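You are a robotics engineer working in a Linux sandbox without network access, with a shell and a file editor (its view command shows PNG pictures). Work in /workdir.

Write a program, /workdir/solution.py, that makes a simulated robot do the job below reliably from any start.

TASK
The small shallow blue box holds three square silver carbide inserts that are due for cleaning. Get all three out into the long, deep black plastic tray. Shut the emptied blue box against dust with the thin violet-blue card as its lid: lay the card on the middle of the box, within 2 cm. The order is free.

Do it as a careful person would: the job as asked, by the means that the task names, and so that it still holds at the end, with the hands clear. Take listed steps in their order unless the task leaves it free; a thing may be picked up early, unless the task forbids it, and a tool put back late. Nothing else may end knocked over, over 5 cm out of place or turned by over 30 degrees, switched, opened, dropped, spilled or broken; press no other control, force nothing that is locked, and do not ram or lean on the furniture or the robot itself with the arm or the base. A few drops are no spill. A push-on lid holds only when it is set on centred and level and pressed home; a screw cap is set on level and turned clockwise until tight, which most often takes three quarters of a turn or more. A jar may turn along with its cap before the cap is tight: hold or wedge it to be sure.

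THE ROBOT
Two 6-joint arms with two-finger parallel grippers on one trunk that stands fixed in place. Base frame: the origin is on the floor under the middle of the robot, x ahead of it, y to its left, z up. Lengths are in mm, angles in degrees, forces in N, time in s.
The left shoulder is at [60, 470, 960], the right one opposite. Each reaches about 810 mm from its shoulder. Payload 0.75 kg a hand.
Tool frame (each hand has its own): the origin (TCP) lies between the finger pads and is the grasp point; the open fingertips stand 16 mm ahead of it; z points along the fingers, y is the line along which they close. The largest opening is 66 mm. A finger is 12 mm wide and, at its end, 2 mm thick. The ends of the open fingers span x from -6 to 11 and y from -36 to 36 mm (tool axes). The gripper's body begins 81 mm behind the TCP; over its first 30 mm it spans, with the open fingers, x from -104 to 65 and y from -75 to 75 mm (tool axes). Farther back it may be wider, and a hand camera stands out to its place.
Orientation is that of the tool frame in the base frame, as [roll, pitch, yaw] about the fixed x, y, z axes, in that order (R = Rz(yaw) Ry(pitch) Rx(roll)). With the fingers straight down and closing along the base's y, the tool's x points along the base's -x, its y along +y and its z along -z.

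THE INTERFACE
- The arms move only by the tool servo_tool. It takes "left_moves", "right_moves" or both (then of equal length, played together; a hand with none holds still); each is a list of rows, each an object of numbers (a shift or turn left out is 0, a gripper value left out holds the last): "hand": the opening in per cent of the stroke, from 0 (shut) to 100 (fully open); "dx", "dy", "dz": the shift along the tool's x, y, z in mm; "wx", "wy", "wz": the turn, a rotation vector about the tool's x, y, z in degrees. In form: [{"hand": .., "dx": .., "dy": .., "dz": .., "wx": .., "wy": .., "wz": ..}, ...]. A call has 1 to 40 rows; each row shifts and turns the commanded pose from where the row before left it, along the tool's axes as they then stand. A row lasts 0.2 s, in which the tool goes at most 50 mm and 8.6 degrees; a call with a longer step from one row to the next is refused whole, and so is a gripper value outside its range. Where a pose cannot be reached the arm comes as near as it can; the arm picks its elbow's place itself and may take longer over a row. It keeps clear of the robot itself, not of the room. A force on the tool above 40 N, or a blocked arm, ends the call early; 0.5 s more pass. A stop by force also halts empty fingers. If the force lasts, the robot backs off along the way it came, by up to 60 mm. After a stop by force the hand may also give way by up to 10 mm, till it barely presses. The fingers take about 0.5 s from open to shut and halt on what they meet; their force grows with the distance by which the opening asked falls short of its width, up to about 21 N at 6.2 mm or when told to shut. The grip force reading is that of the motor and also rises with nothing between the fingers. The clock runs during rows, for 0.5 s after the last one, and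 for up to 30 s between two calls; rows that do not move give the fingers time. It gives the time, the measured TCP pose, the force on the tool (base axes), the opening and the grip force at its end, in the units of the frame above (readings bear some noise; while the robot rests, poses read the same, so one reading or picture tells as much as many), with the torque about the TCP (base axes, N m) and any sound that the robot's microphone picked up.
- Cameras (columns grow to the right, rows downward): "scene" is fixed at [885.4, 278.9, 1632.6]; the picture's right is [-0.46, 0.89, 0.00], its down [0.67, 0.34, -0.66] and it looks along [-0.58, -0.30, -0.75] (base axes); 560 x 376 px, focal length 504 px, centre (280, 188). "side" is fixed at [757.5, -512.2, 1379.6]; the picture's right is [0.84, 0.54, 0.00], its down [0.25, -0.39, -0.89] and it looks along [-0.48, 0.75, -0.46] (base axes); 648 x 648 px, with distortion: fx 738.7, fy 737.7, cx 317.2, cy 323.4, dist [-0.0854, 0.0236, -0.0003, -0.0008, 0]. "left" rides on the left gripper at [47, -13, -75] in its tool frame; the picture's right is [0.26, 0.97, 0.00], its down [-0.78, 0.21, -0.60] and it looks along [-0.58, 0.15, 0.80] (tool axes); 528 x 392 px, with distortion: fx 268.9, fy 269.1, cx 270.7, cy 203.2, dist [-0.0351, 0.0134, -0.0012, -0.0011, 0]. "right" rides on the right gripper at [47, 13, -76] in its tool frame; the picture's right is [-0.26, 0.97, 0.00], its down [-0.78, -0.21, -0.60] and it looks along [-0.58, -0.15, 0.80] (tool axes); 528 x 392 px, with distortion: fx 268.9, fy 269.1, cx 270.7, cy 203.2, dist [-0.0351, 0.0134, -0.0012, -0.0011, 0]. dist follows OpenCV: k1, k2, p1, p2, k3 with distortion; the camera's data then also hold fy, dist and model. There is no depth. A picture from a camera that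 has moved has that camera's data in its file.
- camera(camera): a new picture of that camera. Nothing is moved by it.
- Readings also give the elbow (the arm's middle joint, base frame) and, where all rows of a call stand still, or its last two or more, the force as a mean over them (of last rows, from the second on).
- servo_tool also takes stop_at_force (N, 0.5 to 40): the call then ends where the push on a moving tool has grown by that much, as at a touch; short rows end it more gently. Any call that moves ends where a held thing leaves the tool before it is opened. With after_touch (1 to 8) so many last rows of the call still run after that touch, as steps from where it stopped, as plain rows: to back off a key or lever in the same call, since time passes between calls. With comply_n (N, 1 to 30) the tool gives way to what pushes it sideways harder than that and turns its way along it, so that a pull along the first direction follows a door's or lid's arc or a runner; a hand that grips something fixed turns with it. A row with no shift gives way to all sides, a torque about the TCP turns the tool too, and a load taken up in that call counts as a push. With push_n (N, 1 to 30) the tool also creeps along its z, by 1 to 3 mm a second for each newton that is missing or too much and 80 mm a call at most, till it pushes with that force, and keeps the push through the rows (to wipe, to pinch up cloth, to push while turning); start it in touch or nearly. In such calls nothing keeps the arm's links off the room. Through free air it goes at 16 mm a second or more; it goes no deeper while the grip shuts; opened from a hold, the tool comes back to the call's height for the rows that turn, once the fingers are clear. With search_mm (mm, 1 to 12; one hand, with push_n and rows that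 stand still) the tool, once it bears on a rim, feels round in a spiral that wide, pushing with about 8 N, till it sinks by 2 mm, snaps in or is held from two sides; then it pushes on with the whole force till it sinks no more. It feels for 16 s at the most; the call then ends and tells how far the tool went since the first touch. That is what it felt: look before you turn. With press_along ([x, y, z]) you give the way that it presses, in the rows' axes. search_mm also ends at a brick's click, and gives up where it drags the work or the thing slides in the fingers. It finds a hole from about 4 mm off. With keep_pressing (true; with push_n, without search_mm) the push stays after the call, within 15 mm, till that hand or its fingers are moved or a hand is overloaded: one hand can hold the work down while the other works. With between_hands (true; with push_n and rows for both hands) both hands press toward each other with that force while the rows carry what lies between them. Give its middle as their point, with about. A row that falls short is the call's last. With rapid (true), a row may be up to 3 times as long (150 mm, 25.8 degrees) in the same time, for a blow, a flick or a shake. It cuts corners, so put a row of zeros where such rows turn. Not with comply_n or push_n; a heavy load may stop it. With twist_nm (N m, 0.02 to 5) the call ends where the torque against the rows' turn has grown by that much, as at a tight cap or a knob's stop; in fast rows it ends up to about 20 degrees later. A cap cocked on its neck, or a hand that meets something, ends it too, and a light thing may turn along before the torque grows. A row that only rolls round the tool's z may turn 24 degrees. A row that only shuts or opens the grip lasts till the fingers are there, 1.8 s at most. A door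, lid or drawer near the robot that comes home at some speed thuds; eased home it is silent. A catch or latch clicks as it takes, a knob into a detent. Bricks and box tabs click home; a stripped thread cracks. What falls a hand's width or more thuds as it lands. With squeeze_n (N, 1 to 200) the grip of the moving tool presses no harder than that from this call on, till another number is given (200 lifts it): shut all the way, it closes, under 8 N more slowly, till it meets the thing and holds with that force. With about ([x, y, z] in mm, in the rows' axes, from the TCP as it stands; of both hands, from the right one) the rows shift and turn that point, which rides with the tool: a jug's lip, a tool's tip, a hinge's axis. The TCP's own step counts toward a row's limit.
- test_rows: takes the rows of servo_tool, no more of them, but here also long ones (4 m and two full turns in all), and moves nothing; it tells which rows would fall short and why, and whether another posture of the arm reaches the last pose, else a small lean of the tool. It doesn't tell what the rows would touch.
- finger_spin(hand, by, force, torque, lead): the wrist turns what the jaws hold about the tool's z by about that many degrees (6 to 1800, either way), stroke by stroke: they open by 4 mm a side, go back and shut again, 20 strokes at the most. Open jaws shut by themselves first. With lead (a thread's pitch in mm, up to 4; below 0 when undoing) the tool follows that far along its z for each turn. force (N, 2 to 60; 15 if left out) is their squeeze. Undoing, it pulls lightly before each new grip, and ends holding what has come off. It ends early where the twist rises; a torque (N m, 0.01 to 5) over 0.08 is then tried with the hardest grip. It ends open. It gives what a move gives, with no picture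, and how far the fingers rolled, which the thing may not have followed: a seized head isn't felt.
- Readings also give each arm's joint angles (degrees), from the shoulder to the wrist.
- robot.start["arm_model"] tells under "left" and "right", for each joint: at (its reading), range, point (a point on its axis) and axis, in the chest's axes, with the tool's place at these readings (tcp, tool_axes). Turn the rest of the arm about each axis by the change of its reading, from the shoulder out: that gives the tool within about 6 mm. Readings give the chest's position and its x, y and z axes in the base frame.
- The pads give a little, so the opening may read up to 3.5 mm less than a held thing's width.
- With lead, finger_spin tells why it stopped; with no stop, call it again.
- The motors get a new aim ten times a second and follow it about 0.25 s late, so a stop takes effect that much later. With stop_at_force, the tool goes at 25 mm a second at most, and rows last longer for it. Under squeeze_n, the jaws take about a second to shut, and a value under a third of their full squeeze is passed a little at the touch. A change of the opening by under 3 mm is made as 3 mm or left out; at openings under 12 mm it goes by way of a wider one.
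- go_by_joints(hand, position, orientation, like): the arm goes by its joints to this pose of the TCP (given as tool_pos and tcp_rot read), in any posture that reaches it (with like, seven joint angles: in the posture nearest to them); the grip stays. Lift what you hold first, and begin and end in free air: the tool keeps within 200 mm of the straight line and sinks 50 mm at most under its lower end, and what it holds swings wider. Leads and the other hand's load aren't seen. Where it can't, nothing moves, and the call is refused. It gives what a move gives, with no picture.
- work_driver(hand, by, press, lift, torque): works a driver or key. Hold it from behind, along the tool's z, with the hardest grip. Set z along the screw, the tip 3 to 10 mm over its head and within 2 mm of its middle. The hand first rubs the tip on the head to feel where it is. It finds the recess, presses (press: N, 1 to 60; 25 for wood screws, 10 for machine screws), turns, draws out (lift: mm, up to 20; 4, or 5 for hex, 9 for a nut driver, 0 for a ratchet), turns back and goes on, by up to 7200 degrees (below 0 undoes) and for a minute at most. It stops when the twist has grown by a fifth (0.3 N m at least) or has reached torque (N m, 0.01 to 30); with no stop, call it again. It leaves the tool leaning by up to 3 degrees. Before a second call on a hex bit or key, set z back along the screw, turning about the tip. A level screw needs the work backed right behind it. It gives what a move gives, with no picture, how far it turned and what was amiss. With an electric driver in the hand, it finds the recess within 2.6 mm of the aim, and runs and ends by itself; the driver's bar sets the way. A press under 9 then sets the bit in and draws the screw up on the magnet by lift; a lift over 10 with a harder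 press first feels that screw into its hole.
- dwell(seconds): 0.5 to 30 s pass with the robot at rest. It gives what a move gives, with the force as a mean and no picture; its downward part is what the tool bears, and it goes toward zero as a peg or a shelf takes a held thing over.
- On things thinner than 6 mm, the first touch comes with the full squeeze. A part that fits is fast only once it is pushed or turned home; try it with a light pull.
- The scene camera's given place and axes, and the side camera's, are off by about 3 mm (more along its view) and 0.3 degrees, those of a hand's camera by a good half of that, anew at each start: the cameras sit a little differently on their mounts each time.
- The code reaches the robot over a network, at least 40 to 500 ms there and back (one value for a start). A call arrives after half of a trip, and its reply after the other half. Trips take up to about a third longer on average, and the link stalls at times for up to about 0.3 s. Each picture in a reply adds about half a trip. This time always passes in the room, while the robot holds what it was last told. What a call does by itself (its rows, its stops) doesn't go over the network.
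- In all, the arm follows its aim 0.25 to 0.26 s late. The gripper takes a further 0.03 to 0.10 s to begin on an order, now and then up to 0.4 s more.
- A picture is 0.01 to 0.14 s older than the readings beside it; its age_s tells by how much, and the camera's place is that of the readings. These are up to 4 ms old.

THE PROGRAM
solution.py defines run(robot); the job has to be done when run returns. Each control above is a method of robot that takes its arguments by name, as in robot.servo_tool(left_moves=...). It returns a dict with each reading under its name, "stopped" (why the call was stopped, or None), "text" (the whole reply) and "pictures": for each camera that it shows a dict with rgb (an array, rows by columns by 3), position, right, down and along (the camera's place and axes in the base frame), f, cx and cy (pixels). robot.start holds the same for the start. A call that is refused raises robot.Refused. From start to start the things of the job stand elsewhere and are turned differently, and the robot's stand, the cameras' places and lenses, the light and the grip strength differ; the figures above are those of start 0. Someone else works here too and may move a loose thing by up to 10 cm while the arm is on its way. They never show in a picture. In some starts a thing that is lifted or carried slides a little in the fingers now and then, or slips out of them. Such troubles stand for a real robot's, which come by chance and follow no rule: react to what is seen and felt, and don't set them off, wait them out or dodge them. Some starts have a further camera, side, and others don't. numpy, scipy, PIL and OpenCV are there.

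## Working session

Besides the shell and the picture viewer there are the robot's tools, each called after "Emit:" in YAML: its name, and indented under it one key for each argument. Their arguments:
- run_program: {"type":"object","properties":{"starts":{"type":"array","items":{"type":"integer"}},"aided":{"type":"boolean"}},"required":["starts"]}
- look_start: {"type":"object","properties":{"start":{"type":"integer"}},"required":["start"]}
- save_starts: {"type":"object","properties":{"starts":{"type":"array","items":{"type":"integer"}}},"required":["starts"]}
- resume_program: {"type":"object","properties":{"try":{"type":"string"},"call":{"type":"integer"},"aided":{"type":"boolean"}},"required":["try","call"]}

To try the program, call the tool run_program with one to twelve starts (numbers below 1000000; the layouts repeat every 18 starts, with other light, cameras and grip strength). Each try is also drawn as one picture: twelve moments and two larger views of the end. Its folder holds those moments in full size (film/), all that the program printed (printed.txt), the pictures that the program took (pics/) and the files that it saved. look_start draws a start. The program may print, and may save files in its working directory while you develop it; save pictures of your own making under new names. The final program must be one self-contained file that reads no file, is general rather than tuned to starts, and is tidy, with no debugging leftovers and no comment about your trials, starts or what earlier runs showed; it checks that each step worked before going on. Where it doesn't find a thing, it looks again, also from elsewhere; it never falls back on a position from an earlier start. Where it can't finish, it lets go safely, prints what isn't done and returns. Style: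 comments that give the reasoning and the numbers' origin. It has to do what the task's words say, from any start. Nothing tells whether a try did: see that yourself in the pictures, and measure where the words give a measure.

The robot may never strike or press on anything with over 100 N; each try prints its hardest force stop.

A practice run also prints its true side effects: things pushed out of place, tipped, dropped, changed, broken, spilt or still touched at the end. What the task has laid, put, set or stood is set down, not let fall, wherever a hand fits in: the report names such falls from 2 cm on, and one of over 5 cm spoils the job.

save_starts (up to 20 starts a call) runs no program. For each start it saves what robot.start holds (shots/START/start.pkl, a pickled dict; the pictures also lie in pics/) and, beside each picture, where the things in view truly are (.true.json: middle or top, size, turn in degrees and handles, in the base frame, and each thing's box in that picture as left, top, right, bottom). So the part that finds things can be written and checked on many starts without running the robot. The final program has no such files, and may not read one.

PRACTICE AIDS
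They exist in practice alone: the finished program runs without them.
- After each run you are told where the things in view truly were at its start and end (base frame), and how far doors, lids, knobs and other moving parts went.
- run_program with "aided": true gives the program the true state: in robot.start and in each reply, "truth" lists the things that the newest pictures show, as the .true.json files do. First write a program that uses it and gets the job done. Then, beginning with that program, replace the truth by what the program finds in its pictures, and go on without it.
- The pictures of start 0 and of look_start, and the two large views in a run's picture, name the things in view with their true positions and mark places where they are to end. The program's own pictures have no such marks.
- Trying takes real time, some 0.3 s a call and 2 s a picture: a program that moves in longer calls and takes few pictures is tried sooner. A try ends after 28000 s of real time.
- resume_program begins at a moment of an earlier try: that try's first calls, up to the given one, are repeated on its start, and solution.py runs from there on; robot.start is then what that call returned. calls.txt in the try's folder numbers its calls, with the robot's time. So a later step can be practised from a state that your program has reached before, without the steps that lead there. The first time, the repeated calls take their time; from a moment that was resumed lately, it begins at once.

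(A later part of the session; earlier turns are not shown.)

```bash
cd /workdir && sed -n 520,930p solution.py
```

```text
    """
    image = -view.smooth.max(2)
    points, ahead = tip_edge_points(opening)
    normals = -edge_normals(view, points, ahead)
    # The mount is known to about 2 mm, which is 6 px: first find the best shift within 15 px.
    shifts = level_grid(np.zeros(3), 15, 1).reshape(-1, 1, 3)[..., :2]
    pixels = view.project(points) + shifts
    fall = sample(image, pixels - 2 * normals) - sample(image, pixels + 2 * normals)
    shift = shifts[np.clip(fall, -50, 50).sum(1).argmax()]
    moved = lambda x, p: (p - view.position - x[:3]) @ turn(x[3:]) + view.position
    x = np.zeros(6)
    for reach in (6, 3, 2):
        edges, height = find_edges(image, view.project(moved(x, points)) + shift, normals, reach)
        use, shift = height > 15, 0
        if use.sum() < 20:
            return 0.0
        x, error = fit_edges(lambda v: view.project(moved(v, points[use])), np.zeros(6),
                             np.array([4, 4, 4, 0.2, 0.2, 0.2]), x, edges[use], normals[use])
    view.position, view.axes = view.position + x[:3], turn(x[3:]) @ view.axes
    use[use] = error < 0.7
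    return use.reshape(2, -1).mean(1).min()


# ---------------------------------------------------------------- the arms

class Pose:
    """The place of TIP, the heading of the tool's x, and a level rotation vector that tilts the hand."""

    def __init__(self, tip, yaw, tilt=(0, 0, 0)):
        self.tip, self.yaw, self.tilt = np.array(tip, float), float(yaw), np.array(tilt, float)
        self.axes = turn(self.tilt) @ np.column_stack([heading(yaw), heading(yaw - 90), -UP])

    @classmethod
    def of(cls, tip, axes):
        axis = np.cross(-UP, axes[:, 2])
        tilt = unit(axis) * np.degrees(np.arccos(np.clip(-axes[2, 2], -1, 1)))
        x = turn(-tilt) @ axes[:, 0]
        return cls(tip, np.degrees(np.arctan2(x[1], x[0])), tilt)

    def shifted(self, by):
        return Pose(self.tip + by, self.yaw, self.tilt)

    def at_height(self, z):
        return self.shifted(UP * (z - self.tip[2]))

    def backed(self, height):
        """The pose drawn back along the fingers till the tip is this much higher."""
        return self.shifted(self.axes[:, 2] * height / self.axes[2, 2])

    def approach(self, height):
        """A pose this high on the way down to this one. The fingers taper, so the way along them has
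        the most room; only the last 10 mm, where the floor is felt for, are straight down."""
        return self.shifted(min(height, 10) * UP).backed(max(height - 10, 0))

    def toward(self, other, share, swing):
        """The pose this share of the way to another, with a turn by `swing` in all."""
        return Pose(self.tip + share * (other.tip - self.tip), self.yaw + share * swing,
                    self.tilt + share * (other.tilt - self.tilt))

    def distance(self, other):
        return np.linalg.norm((self.tip - other.tip)[:2])

    def to_base(self, points):
        return self.tip + points @ self.axes.T


class Chain:
    """Kinematics of one arm's six turning joints, from the robot's own arm model."""

    def __init__(self, start, side):
        model = start["arm_model"][side]
        chest, frame = np.array(start["chest position"]), np.array(start["chest axes"])
        self.used = [i for i, (low, high) in enumerate(model["range"]) if high > low]
        self.rest = np.array(model["at"])[self.used]
        self.range = np.array(model["range"])[self.used]
        self.points = np.array(model["point"])[self.used] @ frame + chest
        self.hinges = np.array(model["axis"])[self.used] @ frame
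        self.tcp = np.array(model["tcp"]) @ frame + chest
        self.axes = Rotation.from_matrix((np.array(model["tool_axes"]) @ frame).T).as_matrix()
        shoulder, elbow, wrist = self.points[[1, 2, 4]]
        self.shoulder, self.hand_length = shoulder, np.linalg.norm(self.tcp - wrist)
        self.stretch = np.linalg.norm(elbow - shoulder) + np.linalg.norm(wrist - elbow)

    def forward(self, joints):
        """The TCP's place and axes, and each joint's point and axis."""
        rotation, shift, points, hinges = np.eye(3), np.zeros(3), [], []
        for point, hinge, angle in zip(self.points, self.hinges, joints - self.rest):
            points.append(rotation @ point + shift)
            hinges.append(rotation @ hinge)
            step = turn(hinge * angle)
            shift, rotation = shift + rotation @ (point - step @ point), rotation @ step
        return rotation @ self.tcp + shift, rotation @ self.axes, np.array(points), np.array(hinges)

    def inverse(self, tcp, axes, near):
        """Joint angles for a pose, found by damped Newton steps from a posture near it."""
        joints = np.array(near, float)
        for _ in range(50):
            place, rotation, points, hinges = self.forward(joints)
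            error = np.r_[tcp - place, turn_of(axes @ rotation.T)]
            if np.abs(error).max() < 0.005:
                break
            slope = np.vstack([np.radians(np.cross(hinges, place - points)).T, hinges.T])
            step = np.linalg.solve(slope.T @ slope + 1e-3 * np.eye(6), slope.T @ error)
            joints += step * min(1.0, 15 / max(np.abs(step).max(), 1e-9))
        return joints


class Arm:
    """One arm, steered in joint space so that each joint's friction can be made up for."""

    # Friction holds a joint short of its aim. These are the leads that it needs going down and going
    # up, measured with slow sweeps; each free move improves them, within 0.6 degrees.
    LEADS = np.array([(-0.12, -1.9, -0.35, -0.05, -0.25, -0.25), (0.15, 0.4, 0.25, 0.15, 0.25, 0.15)])
    # Errors that shift the fingertips by under 0.4 mm aren't worth a new aim.
    SMALL = np.array([0.04, 0.08, 0.06, 0.12, 0.1, 0.3])
    SHOULDER = np.eye(6)[1]
    # The straighter the elbow, the more of the joints' friction shows as force; under 40 degrees that
    # alone can pass the 40 N that stop a move. This much spare reach keeps it bent by 45.
    EASY = 30.0

    def __init__(self, robot, side):
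        self.robot, self.side = robot, side
        self.sign = 1 if side == "left" else -1
        self.chain = Chain(robot.start, side)
        self.lead = self.LEADS.copy()
        self.skew = np.eye(3)       # turns the read orientation into the true one
        self.levelled = False
        self.mounts = []            # (weight, place, axes) of the camera in the tool frame
        self.covered = None         # the pixels that the fingers covered in its last picture
        self.read(robot.start)
        self.aim = self.joints.copy()

    def read(self, reply):
        self.angles = reply[self.side + "_joint angles"]
        self.tcp = np.array(reply[self.side + "_tool_pos"], float)
        self.axes = Rotation.from_euler("xyz", reply[self.side + "_tcp_rot"], degrees=True).as_matrix()
        self.opening = reply[self.side + "_opening"]
        self.joints = self.chain.inverse(self.tcp, self.axes, np.array(self.angles)[self.chain.used])

    def pose(self):
        axes = self.skew @ self.axes
        return Pose.of(self.tcp + axes @ TIP, axes)

    # -- what the arm can reach

    def bearing(self, point):
        return np.degrees(np.arctan2(*(point - self.chain.shoulder)[1::-1]))

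    def twist(self, pose):
        """About the angle that the last joint needs: 0 with the tool's x toward the shoulder."""
        return wrap(pose.yaw - 180 - self.bearing(pose.tip), 360)

    def swing(self, start, goal):
        """The turn from one pose to another by way of the last joint's middle, which keeps it off its stops."""
        return self.twist(goal) - self.twist(start) + self.bearing(goal.tip) - self.bearing(start.tip)

    def spare(self, pose):
        """How much farther the wrist could go with the elbow still bent by 26 degrees."""
        wrist = pose.tip - pose.axes @ TIP - self.chain.hand_length * self.skew.T @ pose.axes[:, 2]
        return self.chain.stretch * np.cos(np.radians(13)) - np.linalg.norm(wrist - self.chain.shoulder)

    def joints_for(self, pose, near):
        return self.chain.inverse(pose.tip - pose.axes @ TIP, self.skew.T @ pose.axes, near)

    def reaches(self, pose):
        if self.spare(pose) < 0:
            return False
        # Start from a half-bent arm that points at the pose.
        joints = self.joints_for(pose, np.array([-self.bearing(pose.tip), 35, 65, 0, 80, self.twist(pose)]))
        return np.all((joints > self.chain.range[:, 0] + 4) & (joints < self.chain.range[:, 1] - 4))

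    def leaned(self, pose, spare):
        """The pose, with the fingers pointing outward as much as is needed to reach it with this much to spare."""
        outward = heading(self.bearing(pose.tip) - 90)
        for extra in range(50):
            tried = Pose(pose.tip, pose.yaw, pose.tilt + extra * outward)
            if self.spare(tried) >= spare:
                return tried
        raise Trouble("the %s arm can't reach (%.0f, %.0f, %.0f)" % (self.side, *pose.tip))

    def vantage(self, point, height):
        """A pose from which the camera sees a point, and 60 mm round it, just ahead of the fingertips.

        The camera goes on the side away from the shoulder, where leaning the hand for more reach
        turns its view down onto the work. 20 degrees are kept from the last joint's stop.
        """
        bearing = self.bearing(point)
        yaw = -self.sign * max(90, 20 - self.sign * bearing)
        for lean in range(0, 45, 3):
            pose = Pose(point + 22 * heading(yaw), yaw, lean * heading(bearing - 90)).backed(height)
            if self.spare(pose) > self.EASY:
                break
        return pose

    # -- moving

    def send(self, aims, rest, opening=None, **options):
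        """Play joint aims as rows of servo_tool, then stand still for `rest` rows."""
        rows = []
        tcp, axes = self.chain.forward(self.aim)[:2]
        for aim in aims:
            next_tcp, next_axes = self.chain.forward(aim)[:2]
            rotation = turn_of(axes.T @ next_axes)
            # A change of lead can make a step longer than a row may be (50 mm, 8.6 degrees).
            parts = int(max(np.linalg.norm(next_tcp - tcp) / 48, np.linalg.norm(rotation) / 8.4)) + 1
            for part in range(parts):
                shift = (axes @ turn(rotation * part / parts)).T @ (next_tcp - tcp) / parts
                rows.append(dict(zip(("dx", "dy", "dz", "wx", "wy", "wz"), map(float, np.r_[shift, rotation / parts]))))
            tcp, axes, self.aim = next_tcp, next_axes, aim
        rows += [{"dx": 0.0} for _ in range(rest)]
        if opening is not None:
            rows[0]["hand"] = float(np.clip(100 * opening / STROKE, 0, 100))
        for first in range(0, len(rows), 40):
            try:
                reply = self.robot.servo_tool(**{self.side + "_moves": rows[first:first + 40]}, **options)
                self.read(reply)
                reason = reply["stopped"]
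            except self.robot.Refused as refusal:
                reason = str(refusal)
            if reason:
                self.rebase()
                raise Trouble("a move didn't finish: " + reason)

    def rebase(self):
        """Rows count from the commanded pose, which a stop leaves unknown: command one outright."""
        tcp, axes = self.tcp + 5 * UP, self.axes
        try:
            reply = self.robot.go_by_joints(hand=self.side, position=tcp.tolist(), like=list(self.angles),
                                            orientation=Rotation.from_matrix(axes).as_euler("xyz", degrees=True).tolist())
        except self.robot.Refused:
            self.aim = self.joints.copy()
            return
        self.read(reply)
        self.aim = self.joints.copy() if reply["stopped"] else self.chain.inverse(tcp, axes, self.joints)

    def drive(self, pose, speed, opening=None, press=0.0):
        """One straight move at `speed` mm/s; to press on something, it is aimed that much lower all the way."""
        start, pose = self.pose().shifted(-press * UP), pose.shifted(-press * UP)
        swing = self.swing(start, pose)
        count = 1 + int(max(np.linalg.norm(pose.tip - start.tip) / (0.2 * speed),
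                            (abs(swing) + np.linalg.norm(pose.tilt - start.tilt)) / 7))
        spare = np.clip(min(self.spare(start), self.spare(pose)) - 1, 0, self.EASY)
        wanted, aim, aims = self.joints, self.aim, []
        expected, way = self.joints.copy(), np.zeros(6, int)
        for share in np.arange(1, count + 1) / count:
            wanted = self.joints_for(self.leaned(start.toward(pose, share, swing), spare), wanted)
            moves = np.abs(wanted - expected) > self.SMALL
            way[moves] = np.sign(wanted - expected)[moves]
            expected[moves] = wanted[moves]
            aim = np.where(moves, wanted + np.where(way > 0, self.lead[1], self.lead[0]), aim)
            aims.append(aim)
        self.send(aims, 2, opening)
        # Friction explains no lag of 2 degrees beyond the leads: then the robot has changed its commanded pose.
        if np.any(np.abs(self.aim - self.joints - self.LEADS.mean(0)) > 2 + np.ptp(self.LEADS, axis=0) / 2):
            self.rebase()
        elif not press:
            for joint in np.flatnonzero(way):
                self.lead[int(way[joint] > 0), joint] += 0.5 * (expected[joint] - self.joints[joint])
            self.lead = np.clip(self.lead, self.LEADS - 0.6, self.LEADS + 0.6)

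    def go(self, pose, within=5.0, speed=150.0, opening=None):
        """Move through free air till the readings put the tip this near the pose (twice that in height)."""
        for _ in range(5):
            self.drive(pose, speed, opening)
            error = self.pose().tip - pose.tip
            if np.linalg.norm(error * [1, 1, 0.5]) < within:
                break
            # Friction leaves the tip a few millimetres high at most.
            if error[2] > within + 12:
                raise Trouble("the hand has come down on something")

    def grip(self, opening, **options):
        self.send([], 4, opening, **options)

    def ease(self, lead=0.3, rest=2):
        """Take load off the tip after a touch. Between its two leads, friction keeps the shoulder where it is."""
        self.send([self.aim + min(self.joints[1] + lead - self.aim[1], 0) * self.SHOULDER], rest)

    def lower(self, floor, depth):
        """Let the tip down from just above `floor` till it bears lightly, or is `depth` below that.

        The force reading is mostly friction, so the touch is told from the tip's staying behind.
        Only the shoulder turns: the other joints stay put, and with them the tip's place. Going
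        down it mostly lags under 0.6 degrees, so 0.9 without the tip sinking is a touch of a few
        newtons. Stretched out it can stick for 1 degree: a touch well above the floor must bear more.
        """
        level, shoulder = self.pose().tip[2], self.joints[1]
        per_mm = np.degrees(1 / np.linalg.norm((self.tcp - self.chain.shoulder)[:2]))
        # Where no touch is wanted (a depth below 0), the first step stops short and the others are finer.
        stride = 2.0 if depth > 0 else 0.8
        step = shoulder + 0.2 + per_mm * max(level - floor + 3 * min(depth, 0), 0) - self.aim[1]
        for _ in range(25):
            self.send([self.aim + step * self.SHOULDER], 2)
            step, z = stride * per_mm, self.pose().tip[2]
            if z < floor - depth:
                break
            if z < level - 0.7:
                level, shoulder = z, self.joints[1]
            elif self.aim[1] - shoulder > (0.9 if z < floor + 2.5 else 1.7):
                return True
        return False

    # -- the hand camera

    def look(self, empty=True):
        """A picture from the hand camera, placed by the calibrated mount and the known skew."""
        view = View(self.robot.camera(camera=self.side)["pictures"][self.side])
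        view.position, view.axes = self.axes.T @ (view.position - self.tcp), self.axes.T @ view.axes
        if empty and self.opening > 18:
            share = calibrate(view, self.opening)
            if share > 0.5:
                # A wide opening measures the camera's distance best.
                self.mounts.append(((share * self.opening) ** 2, view.position, view.axes))
        if self.mounts:
            weights, places, axes = zip(*self.mounts)
            view.position = np.average(places, 0, weights)
            view.axes = Rotation.from_matrix(axes).mean(weights).as_matrix()
        for side in (-1, 1):
            finger = on_finger(FINGER, self.opening, side)
            view.hide(np.vstack(finger[:2]), 1)
            view.hide(np.vstack([*finger[1:], on_finger(SLIDE, self.opening, side)]), 2)
        self.covered = view.hidden.copy()
        axes = self.skew @ self.axes
        view.position, view.axes = self.tcp + axes @ view.position, axes @ view.axes
        return view

    def level_by(self, view, thing):
        """Fit a thing in this arm's view, and take from a good fit the hand's true tilt.

        The readings are up to 6 degrees off at first; later that changes by about a degree with the posture.
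        """
        spread = 0.7 if self.levelled else 4.0
        fitted, correction = refine(view, thing, self.tcp, height=8.0, tilt=spread)
        if fitted.score < GOOD_FIT or np.linalg.norm(turn_of(correction)) > 3 + 2 * spread:
            return Thing(thing.kind, thing.foot, thing.yaw)
        self.skew, self.levelled = correction @ self.skew, True
        view.position, view.axes = self.tcp + correction @ (view.position - self.tcp), correction @ view.axes
        return fitted

    def hide_in(self, view):
        """Mark this arm, as a row of 80 mm cubes and the gripper's hull, as covering part of a fixed camera's picture."""
        points = self.chain.forward(self.joints)[2]
        cube = 40 * np.array(np.meshgrid(*[(-1, 1)] * 3)).reshape(3, -1).T
        for a, b in zip(points[[0, 2, 4]], points[[2, 4, 5]]):
            for centre in np.linspace(a, b, 10):
                view.hide(centre + cube, 1)
        view.hide(self.pose().to_base(np.vstack([finger_points(self.opening), BODY, BODY - 40 * UP])), 3)


# ---------------------------------------------------------------- planning

# Room that the gripper should keep from each thing: its measuring error and the arm's, together.
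MARGIN = {TRAY: 6.0, BOX: 3.0, CARD: 3.0, INSERT: 3.5}
# From an insert's middle, how far the open fingers extend at each thing's height, that margin included.
ROOM = {TRAY: 45.0, BOX: 28.0, CARD: 20.0, INSERT: 20.0}
LEANS = range(-35, 36, 5)
# The least distance between the middles of two inserts in the tray: half a width and half a diagonal.
APART = 18.0


class Hold:
    """How the hand stands to a thing, its fingertips down on the level of the thing's underside.

    It is turned from the thing's length, leaned about the closing line (so that both fingers still
    reach the floor), rolled about the tool's x, shifted along the tool's x and y, and perhaps raised.
    """

    def __init__(self, opening, turned, lean, roll=0.0, shift=(0.0, 0.0), cost=0.0, raised=0.0, stroke=0.0):
        self.opening, self.turned, self.lean, self.roll, self.shift = opening, turned, lean, roll, shift
        self.raised, self.stroke, self.cost = raised, stroke, cost + 0.003 * lean ** 2
        self.shortfall, self.blocker = 0.0, None

    def pose(self, thing):
        yaw = thing.yaw + self.turned
        x, y = heading(yaw), heading(yaw - 90)
        rise = TIP_HALF_WIDTH * abs(np.sin(np.radians(self.lean))) + self.opening / 2 * abs(np.sin(np.radians(self.roll)))
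        return Pose(thing.foot + self.shift[0] * x + self.shift[1] * y + (rise + self.raised) * UP, yaw, self.lean * y + self.roll * x)



def clearance(pose, points, thing, walls_only=False):
    """Least distance from a thing to points that ride with the hand; below 0, how deep they are in it.

    Fingers that reach into the box or the tray must stay within its walls. The gripper's body may
    stand out over them, and there only the walls themselves count.
    """
    points = pose.to_base(points)
    beside = thing.outside(points)
    if thing.kind in (BOX, TRAY) and thing.outside(pose.tip) < 0:
        beside = np.maximum(beside, -beside - WALL) if walls_only else -beside - WALL
        if walls_only:
            # A wall could slip between the points, which are 6 mm apart: one so near it has to be above it.
            beside[beside < 3] = -np.inf
    above = points[:, 2] - thing.foot[2] - thing.kind.height
    return np.where((beside > 0) & (above > 0), np.hypot(beside, above), np.maximum(beside, above)).min()


def price(missing):
    """The cost of missing room: a millimetre is a small risk, several are a sure touch."""
    return max(missing, 0) + 0.4 * max(missing, 0) ** 2


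def best_hold(arm, thing, holds, obstacles):
    """The cheapest hold that the arm reaches, missing room costing the most. None if it reaches none."""
    best, twist = None, arm.twist(arm.pose())
    for hold in sorted(holds, key=lambda hold: hold.cost):
        if best and hold.cost > best.cost:
            break
        pose = hold.pose(thing)
        spare = min(arm.spare(pose), arm.spare(pose.approach(50)))
        # A nearly straight elbow is to be avoided, and a long turn of the wrist is a detour.
```

```bash
cd /workdir && sed -n 930,1360p solution.py
```

```text
        # A nearly straight elbow is to be avoided, and a long turn of the wrist is a detour.
        hold.cost += 0.004 * max(arm.EASY - spare, 0) ** 2 + 0.01 * abs(arm.twist(pose) - twist)
        if spare < 0 or (best and hold.cost > best.cost):
            continue
        for other in obstacles:
            missing = MARGIN[other.kind] - clearance(pose, finger_points(hold.opening), other)
            if other.kind is TRAY:
                # The body passes over the rim, where a sideways error costs only about half as much room.
                missing = max(missing, MARGIN[TRAY] / 2 - clearance(pose, BODY, other, walls_only=True))
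            hold.cost += price(missing)
            if missing > hold.shortfall:
                hold.shortfall, hold.blocker = missing, other
        if (not best or hold.cost < best.cost) and arm.reaches(pose):
            best = hold
    return best


def insert_holds(failed):
    """Ways to pinch an insert by two sides, with 4 mm beside each finger or, in a tight spot, 2.5.

    `failed` tells how the hand was turned to it where a pinch didn't hold: the other two sides are then preferred.
    """
    for gap, turned, lean, roll, shift in product((4, 2.5), (0, 90, 180, 270), LEANS, (0, 3, -3), (0, 2, -2, 4, -4)):
        cost = 0.12 * shift ** 2 + 0.6 * (4 - gap) + 0.3 * abs(roll)
        cost += 2 * sum(abs(wrap(angle - turned, 180)) < 45 for angle in failed)
        # A leaned finger bears with its lower corner, about 1 mm from its middle for each 7 degrees.
        yield Hold(INSERT.width + 2 * gap, turned, lean, roll, (shift + lean / 7, 0), cost)


def sliding_holds(kind):
    """Ways to rest the shut fingertips on a thing's top, or the box's floor, up to a quarter of its width off its middle."""
    shifts, top = kind.width * np.array([0, 0.24, -0.24]), WALL if kind is BOX else kind.height
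    for turned, lean, along, side in product(range(0, 360, 45 if kind is INSERT else 90), LEANS, shifts, shifts):
        yield Hold(0, turned, lean, shift=(along + lean / 7, side), cost=3 * np.hypot(along, side) / kind.width, raised=top)


def pushing_holds(side):
    """Ways to stand the shut fingertips 8 mm off the middle of one of the tray's long walls, there to push it.

    Leaned by their taper of 20 degrees, they touch with their tips, and at half its height it doesn't tip.
    """
    for sign in (1, -1):
        shift = (sign * (TRAY.width / 2 + TIP_HALF_WIDTH + 8), 0)
        yield Hold(0, 90 * sign * side, -20 * sign, shift=shift, raised=TRAY.height / 2)


def away_from(blocker, thing):
    """The direction that takes a thing straight away from another."""
    return unit(np.array([np.subtract(*blocker.outside(thing.foot + [step, -step])) for step in np.eye(3)]))


def crowding(insert, shifts, obstacles):
    """The room that an insert lacks, after each of these straight shifts, to be pinched at any heading."""
    paths, lacking = insert.foot + np.linspace(0, shifts, 20), np.zeros(len(shifts))
    for other in obstacles:
        gaps = other.outside(paths)[..., None]
        if other.kind is BOX and other.outside(insert.foot) < 0:
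            # Within the box, the nearer end wall and the nearer long wall each count.
            gaps = np.array([BOX.length, BOX.width]) / 2 - WALL - np.abs(other.to_own(paths)[..., :2])
        lacking += np.maximum(ROOM[other.kind] - gaps[-1], 0).sum(-1)
        # On the way, it and a fingertip need about 0.6 of that room; where it has less, it mustn't come nearer.
        lacking[np.any(gaps.min(0) < np.minimum(gaps[0] - 0.5, 0.6 * ROOM[other.kind]), -1)] = np.inf
    return lacking


def way_out(arm, insert, obstacles, least_x):
    """A short shift, not away from the arm, that brings a hemmed-in insert on the bench into the open."""
    shifts = level_grid(np.zeros(3), 80, 4).reshape(-1, 3)
    ends = insert.foot + shifts
    cost = 0.1 * np.linalg.norm(shifts, axis=1) + 0.04 * np.linalg.norm(ends - arm.chain.shoulder, axis=1)
    cost[ends[:, 0] < min(least_x, insert.foot[0])] = np.inf
    return shifts[(cost + crowding(insert, shifts, obstacles)).argmin()]


def drawing_holds(insert, box, obstacles):
    """Ways to draw an insert across the box by shutting the fingers; they are turned from the box's length.

    A fingertip that rests on the insert would take the light box along. So the other finger backs
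    the long wall toward which it goes, from outside and at first 5 mm off.
    """
    insert, place, lengths = Thing(INSERT, insert.foot, box.yaw), box.to_own(insert.foot), np.arange(8, 33, 4)
    for side, slant in product((1, -1), range(-30, 31, 10)):
        way = heading(90 * side + slant)
        lacking = crowding(insert, np.outer(lengths, heading(box.yaw + 90 * side + slant)), obstacles) + 0.1 * lengths
        # Aslant, the backing finger meets the wall with its edge, which at the rim is 8 mm from its middle.
        span = (side * BOX.width / 2 - place[1]) / way[1] + 8 * abs(way[0] / way[1]) + 5
        if np.isinf(lacking.min()) or abs(place[0] + span * way[0]) > BOX.length / 2 - 5:
            continue
        # The resting finger's inner face is up to 4 mm ahead of the insert's middle, for room at the wall behind.
        for sign, lean, ahead in product((1, -1), LEANS, (1, 4)):
            turned, opening = 90 * (side + sign) + slant, span - ahead
            resting = Hold(0, turned, lean, shift=(lean / 7, sign * ahead), raised=INSERT.height)
            missing = MARGIN[BOX] - clearance(resting.pose(insert), finger_points(0), box)
            if opening < STROKE and missing < MARGIN[BOX]:
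                yield Hold(opening, turned, lean, shift=(lean / 7, sign * (ahead + opening / 2)), raised=INSERT.height,
                           cost=lacking.min() + price(missing) + 0.2 * ahead + 0.1 * abs(slant),
                           stroke=5 + lengths[lacking.argmin()])


def drop_holds(taken, here, lean_now):
    """Ways to reach the tray's floor, not far from `here` and clear of the `taken` places along it.

    For more reach the hand may also roll, about where it passes the rim. Where it doesn't fit in
    even so, it stops 8 mm above the floor.
    """
    rolls = (0, 7, -7, 14, -14, 20, -20)
    for along, turned, lean, roll, side, raised in product(range(-95, 96, 5), (0, 180), LEANS, rolls, (0, 5, -5), (0, 8)):
        gap = min((abs(along - place) for place in taken), default=np.inf)
        if gap > APART:
            shift = (along if turned == 0 else -along, side - (TRAY.height - WALL) * np.tan(np.radians(roll)))
            # At the lean at which it was taken, the insert lands flat.
            cost = 0.008 * abs(along - here) + 0.05 * abs(side) + 0.04 * abs(lean - lean_now) + 0.008 * roll ** 2
            yield Hold(INSERT.width + 7, turned, lean, roll, shift, cost + 0.02 * max(32 - gap, 0) ** 2 + 0.7 * raised, raised)


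def card_holds(lean, along):
    """The card is too long for the jaws, so it is taken across its width, at best at its middle."""
    return [Hold(64, turned, lean, shift=(along + lean / 10, 0), cost=0.002 * along ** 2) for turned in (0, 180)]


def low_route(arm, start, goal, points, tray):
    """Poses that carry these points (tool axes) from start to goal at low height, round the tray.

    None if no way with one corner keeps clear.
    """
    def room(a, b):
        swing = arm.swing(a, b)
        shares = np.linspace(0, 1, 2 + int((a.distance(b) + abs(swing)) / 15))
        return min(clearance(a.toward(b, share, swing), points, tray) for share in shares)

    needed = min(12.0, room(start, start) - 1, room(goal, goal) - 1)
    middle = (start.tip + goal.tip) / 2
    corners = [Pose(tip, goal.yaw, goal.tilt) for tip in level_grid(middle, 120, 15).reshape(-1, 3)]
    corners.sort(key=lambda corner: corner.distance(start) + corner.distance(goal))
    return next(([corner, goal] for corner in corners if min(room(start, corner), room(corner, goal)) >= needed), None)


# ---------------------------------------------------------------- the job

INSERTS = 3
# The middle and the reach of the part of the bench that the arms can work on. The height is a first
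# guess only: the hand camera measures it, and the fingers feel for it.
BENCH, BENCH_REACH = np.array([450.0, 0.0, 880.0]), 380.0
# The fingertips cross the bench this high: the tray is 69 mm tall and nothing near it over 76.
TRAVEL = 92.0
# Things are lifted this high, 15 mm over the box's rim.
LIFT = BOX.height + 15
# A firm hold on a few grams of carbide; the card is squeezed no harder than its weight needs.
SQUEEZE = {INSERT: 12.0, CARD: 8.0}
# Openings that tell of a hold. The pads give, so a thing reads up to 3.5 mm under its width. An insert
# may be held askew, up to its diagonal, or may have tipped up and be held by its faces. The box is
# only 6 mm wider than the card and mustn't be taken for it.
HELD_AT = {INSERT: ((10.5, 22.0), (1.0, 3.5)), CARD: ((49.5, 57.5),)}
# The task allows the card 20 mm from the box's middle; 8 are left for the measuring error. So near
# the middle, its centre of mass is within the walls that carry it, and it can only lie flat.
LID_WITHIN = 12.0
# The box may be slid this far from where it stood, to make room: nothing may end 50 mm out of place,
# and the rest is for the measuring error and for what the fingers drag it sideways.
BOX_PLAY = 35.0


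class Job:
    def __init__(self, robot):
        self.robot = robot
        self.arms = [Arm(robot, "left"), Arm(robot, "right")]
        self.arm = None         # the arm at work; the places below are as its camera sees them
        self.things = {}        # box, tray and card by their kinds
        self.tray_seen_by = None    # the arm whose camera last measured the tray
        self.outreached = None  # the arm that last found no free spot in the tray within its reach
        self.card_home = None   # where the card last lay free on the bench
        self.box_home = None    # where the box stood at first
        self.widened = False    # whether box and tray have been moved apart in search of an insert
        self.in_box = INSERTS   # how many inserts were last seen in the box
        self.in_tray = []       # inserts seen in the tray, in the tray's own axes
        self.spots = []         # how far along the tray inserts were set down
        self.held = None        # the thing in the fingers, at the place from which it was taken
        self.hold = None        # and how it was taken
        self.misses = []        # the poses at which a pinch didn't lift its thing

    box = property(lambda self: self.things[BOX])
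    tray = property(lambda self: self.things[TRAY])
    card = property(lambda self: self.things[CARD])
    bench = property(lambda self: self.box.foot[2] if BOX in self.things else BENCH[2])

    # -- arms

    def rise(self):
        """Back along the fingers to the travelling height."""
        pose = self.arm.pose()
        if pose.tip[2] < self.bench + TRAVEL - 10:
            self.arm.go(pose.backed(self.bench + TRAVEL - pose.tip[2]), 8, 80)

    def park(self):
        """Both hands high beside their own shoulders, clear of the work and of the fixed cameras' view."""
        if self.arm:
            self.rise()
        for arm in self.arms:
            pose = Pose(arm.chain.shoulder + [200, -90 * arm.sign, 160], 180)
            if arm.pose().distance(pose) > 30:
                arm.go(pose, 20, 200, STROKE)

    def arm_for(self, *things):
        """The arm whose shoulder is nearest to all of these things; the one at work may be 20 mm farther."""
        def way(arm, thing):
            if thing.kind is TRAY and arm is self.outreached:
                return np.inf
            # Either end of the tray will do.
            ends = (-70, 70) if thing.kind is TRAY else (0,)
            return min(np.linalg.norm(thing.to_base([end, 0, 0]) - arm.chain.shoulder) for end in ends)

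        return min(self.arms, key=lambda arm: max(way(arm, thing) for thing in things) - 20 * (arm is self.arm))

    def use(self, arm):
        if arm is not self.arm:
            self.park()
            self.arm = arm

    def look_from(self, point, height=100.0):
        """Take the open, empty hand over a point and look at it."""
        self.rise()
        self.arm.go(self.arm.vantage(np.r_[point[:2], self.bench], height), opening=STROKE)
        return self.arm.look()

    # -- finding things

    def fixed_views(self):
        views = []
        for name in ("scene", "side"):
            if name in self.robot.start["pictures"]:
                views.append(View(self.robot.camera(camera=name)["pictures"][name]))
                for arm in self.arms:
                    arm.hide_in(views[-1])
        return views

    def survey(self, *kinds, doubted=None):
        """Find things to about a centimetre with the fixed cameras or, where these fail or are doubted, with the hands'."""
        self.park()
        views = self.fixed_views()
        for kind in kinds:
            thing = locate(views, Thing(kind, BENCH, 0), BENCH_REACH)
            # Only the tray shares its colour with other things, so more of it must show.
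            if thing.score < (0.6 if kind is TRAY else 0.2) or kind is doubted:
                thing = self.search(kind, thing)
            known = self.things.get(kind, thing)
            # A thing that is about where it was keeps its finer measurement.
            if kind not in self.things or kind is doubted or not thing.agrees_with(known):
                self.things[kind] = thing.turned_like(known)
                if kind is TRAY:
                    self.tray_seen_by = None

    def search(self, kind, hint):
        """Look for a thing from high over the bench, first where a hint of it showed."""
        # From these points, 150 to 170 mm apart, the hand cameras see all that the arms can work on.
        points = [BENCH + [x, y, 0] for y in (200, 50, -100, -250) for x in (-100, 70)]
        if hint.score > 0.05:
            points.insert(0, np.clip(hint.foot, np.min(points, 0) - 80, np.max(points, 0) + 50))
        working, found = self.arm, []
        for point in points:
            self.use(self.arms[int(point[1] < 0)])
            view = self.look_from(point, 180)
            thing = locate([view], Thing(kind, point, 0), 130)
            # The room's floor may pass for the tray by its colour, but not by its outline.
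            found.append(fit_tray(view, thing, self.arm.tcp) if kind is TRAY and thing.score > 0.15 else thing)
            if found[-1].score > 0.75:
                break
        self.park()
        self.arm = working
        if best_of(found).score < 0.45:
            raise Trouble("the %s is nowhere to be seen" % kind.name)
        return best_of(found)

    def gap_to_box(self, card):
        """Level distance from the card's outline to the box's; below 0, how far it reaches over it."""
        return self.box.outside(card.to_base(CARD.rim)).min()

    def over_box(self, card):
        return self.gap_to_box(card) < 0

    def measure(self, view, kind, fine=True):
        """Measure the box or the card in a hand view, where it was or (not `fine`) anywhere near. True if it is there."""
        for other in (TRAY, CARD):
            if other is not kind:
                view.hide(self.things[other].corners(), 2)
        rough = locate([view], self.things[kind], *((15, 6) if fine else (130,)))
        # A corner will do to steer the camera toward it, but it takes a quarter of it to tell its height.
        if rough.score < (0.25 if fine else 0.03):
            return False
        if kind is CARD and self.gap_to_box(rough) < 10:
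            # At the box the card may lie aslant, so there it can't serve to level the hand.
            fitted, _ = refine(view, rough, rough.foot, height=12.0, tilt=2.0, ground=BOX)
        else:
            fitted = self.arm.level_by(view, rough)
        if fitted.score < GOOD_FIT:
            return False
        self.things[kind] = fitted.turned_like(self.things[kind])
        return True

    def visit(self, kind):
        """Measure the box or the card from right above it, wherever it has got to. Returns the view."""
        for attempt in range(4):
            before = self.things[kind]
            view = self.look_from(before.foot)
            if not self.measure(view, kind, fine=False):
                # The tray and the card may be what hides it.
                self.survey(*dict.fromkeys((TRAY, CARD, kind)), doubted=kind if attempt == 2 else None)
            elif self.things[kind].distance(before) < 25:
                return view
        raise Trouble("the hand camera can't make out the %s" % kind.name)

    def measure_tray(self, view):
        """Measure the tray in a view from above it. True if it is about where it was."""
        fitted = fit_tray(view, self.tray.at_height(self.bench), self.arm.tcp)
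        if fitted.score < 0.5 or contradicted(view, fitted) > 0.15:
            return False
        self.things[TRAY], self.tray_seen_by = fitted, self.arm
        return True

    def inserts_in_tray(self, view):
        """Add the inserts that a view shows in the tray to the known ones; returns those in view."""
        found = sure(find_inserts(view, self.tray, self.tray.foot + WALL * UP, TRAY.length / 2))
        places, unmatched = [self.tray.to_own(insert.foot) for insert in found], self.in_tray
        for place in places:
            # From one view to the next a place may differ by over 10 mm; none must be counted twice.
            unmatched = sorted(unmatched, key=lambda old: np.linalg.norm(old - place))
            if unmatched and np.linalg.norm(unmatched[0] - place) < APART + 4:
                unmatched.pop(0)
        self.in_tray = places + unmatched
        return found

    def visit_tray(self, along=None):
        """Measure the tray from above a point this far along it; by default, the point nearest to the box."""
        for attempt in range(4):
            where = np.clip(self.tray.to_own(self.box.foot)[0], -60, 60) if along is None else along
            view = self.look_from(self.tray.to_base([where, 0, 0]), 130 + 15 * attempt)
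            if self.measure_tray(view):
                return self.inserts_in_tray(view)
            self.survey(TRAY, doubted=TRAY if attempt == 2 else None)
        raise Trouble("the hand camera can't make out the tray")

    def count_in_tray(self):
        """Count the inserts in the tray anew: over where they were set and, while any is missing, from end to end."""
        self.in_tray = []
        for along in [np.mean(self.spots or [0]), 70, -70]:
            if self.missing():
                self.visit_tray(along)

    def missing(self):
        return self.in_box + len(self.in_tray) < INSERTS

    # -- taking and setting down

    def take(self, thing, hold, see, depth=7.0):
        """Pinch a thing by its edges and lift it; `see` measures it anew at each stage.

        The fingertips go down till they bear on the thing's floor, or are `depth` below it.
        """
        self.rise()
        self.arm.go(hold.pose(thing).approach(TRAVEL))
        # At 30 mm the tip is above the box's walls; at 7 it is above inserts and card.
        for height, within in ((30, 2.0), (7, 1.2)):
            for _ in range(3):
                self.arm.go(hold.pose(thing).approach(height), within, 70, hold.opening)
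                thing = see(thing)
                if self.arm.pose().distance(hold.pose(thing).approach(height)) < 1.5 * within:
                    break
        self.arm.lower(hold.pose(thing).tip[2], depth)
        thing = see(thing)
        pose = hold.pose(thing)
        off = (self.arm.pose().tip - pose.tip) @ Pose(pose.tip, pose.yaw).axes
        if abs(off[1]) > (hold.opening - thing.kind.width) / 2 + 0.5 or abs(off[0]) > 0.3 * thing.kind.length:
            raise Trouble("the fingers came down beside the %s" % thing.kind.name)
        self.pinch(thing)
        self.misses.append(pose)
        self.held, self.hold = thing, hold
        self.check_hold()
        self.arm.go(self.arm.pose().approach(self.bench + LIFT - pose.tip[2]), 5, 40)
        self.check_hold()
        self.misses.pop()

    def misses_at(self, insert):
        """How the hand was turned to an insert at each pinch that has left it lying."""
        return [pose.yaw - insert.yaw for pose in self.misses if insert.outside(pose.tip) < 7]

    def pinch(self, thing):
        # An insert that has fallen upside down offers only its bevels, which may squeeze it out of a steady
        # grip. After such a miss the pads snap shut to get a bite on them, and keep it under a light squeeze.
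        snap = thing.flipped and len(self.misses_at(thing)) % 2 == 1
        if snap:
            self.arm.grip(0, squeeze_n=200)
        self.arm.grip(0, squeeze_n=SQUEEZE[thing.kind] / (2 if snap else 1))
        # Friction under the fingertips can stall so light a squeeze: then they are eased, bit by bit.
        for lead in (-0.2, -0.8, -1.3, -1.7):
            if self.arm.opening > thing.kind.width:
                self.arm.ease(lead, 5)

    def holding(self):
        return self.held is not None and any(low < self.arm.opening < high for low, high in HELD_AT[self.held.kind])

    def check_hold(self):
        if not self.holding():
            raise Trouble("the %s isn't in the fingers" % self.held.kind.name)

    def let_go(self):
        """Open by 3.5 mm beside each finger, and rise."""
        self.arm.grip(max(self.arm.opening, self.held.kind.width) + 7)
        self.held = None
        self.arm.go(self.arm.pose().approach(20), 5, 40)
        self.rise()

    def set_down(self, floor):
        """Lower the held thing till it bears, within 8 mm of the expected height, and let go."""
        if not self.arm.lower(floor, 8):
            raise Trouble("found nothing to set the %s on" % self.held.kind.name)
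        self.arm.ease()
        self.check_hold()
        self.let_go()

    def rest_on(self, thing, hold, see):
        """Bring the fingertips down on a thing till they bear lightly."""
        self.rise()
        self.arm.go(hold.pose(thing).approach(TRAVEL), opening=hold.opening)
        self.arm.go(hold.pose(thing).approach(28), 3, 70)
        pose = hold.pose(see(thing))
        self.arm.go(pose.approach(7), 1.5, 70)
        self.arm.lower(pose.tip[2], 6)

    def slide(self, thing, by, see, obstacles):
        """Shift a thing with the fingertips resting on it, to make room. False if they have no room even for that."""
        hold = best_hold(self.arm, thing, sliding_holds(thing.kind), obstacles)
        if hold is None or hold.shortfall > 3 or np.linalg.norm(by) < 3:
            return False
```

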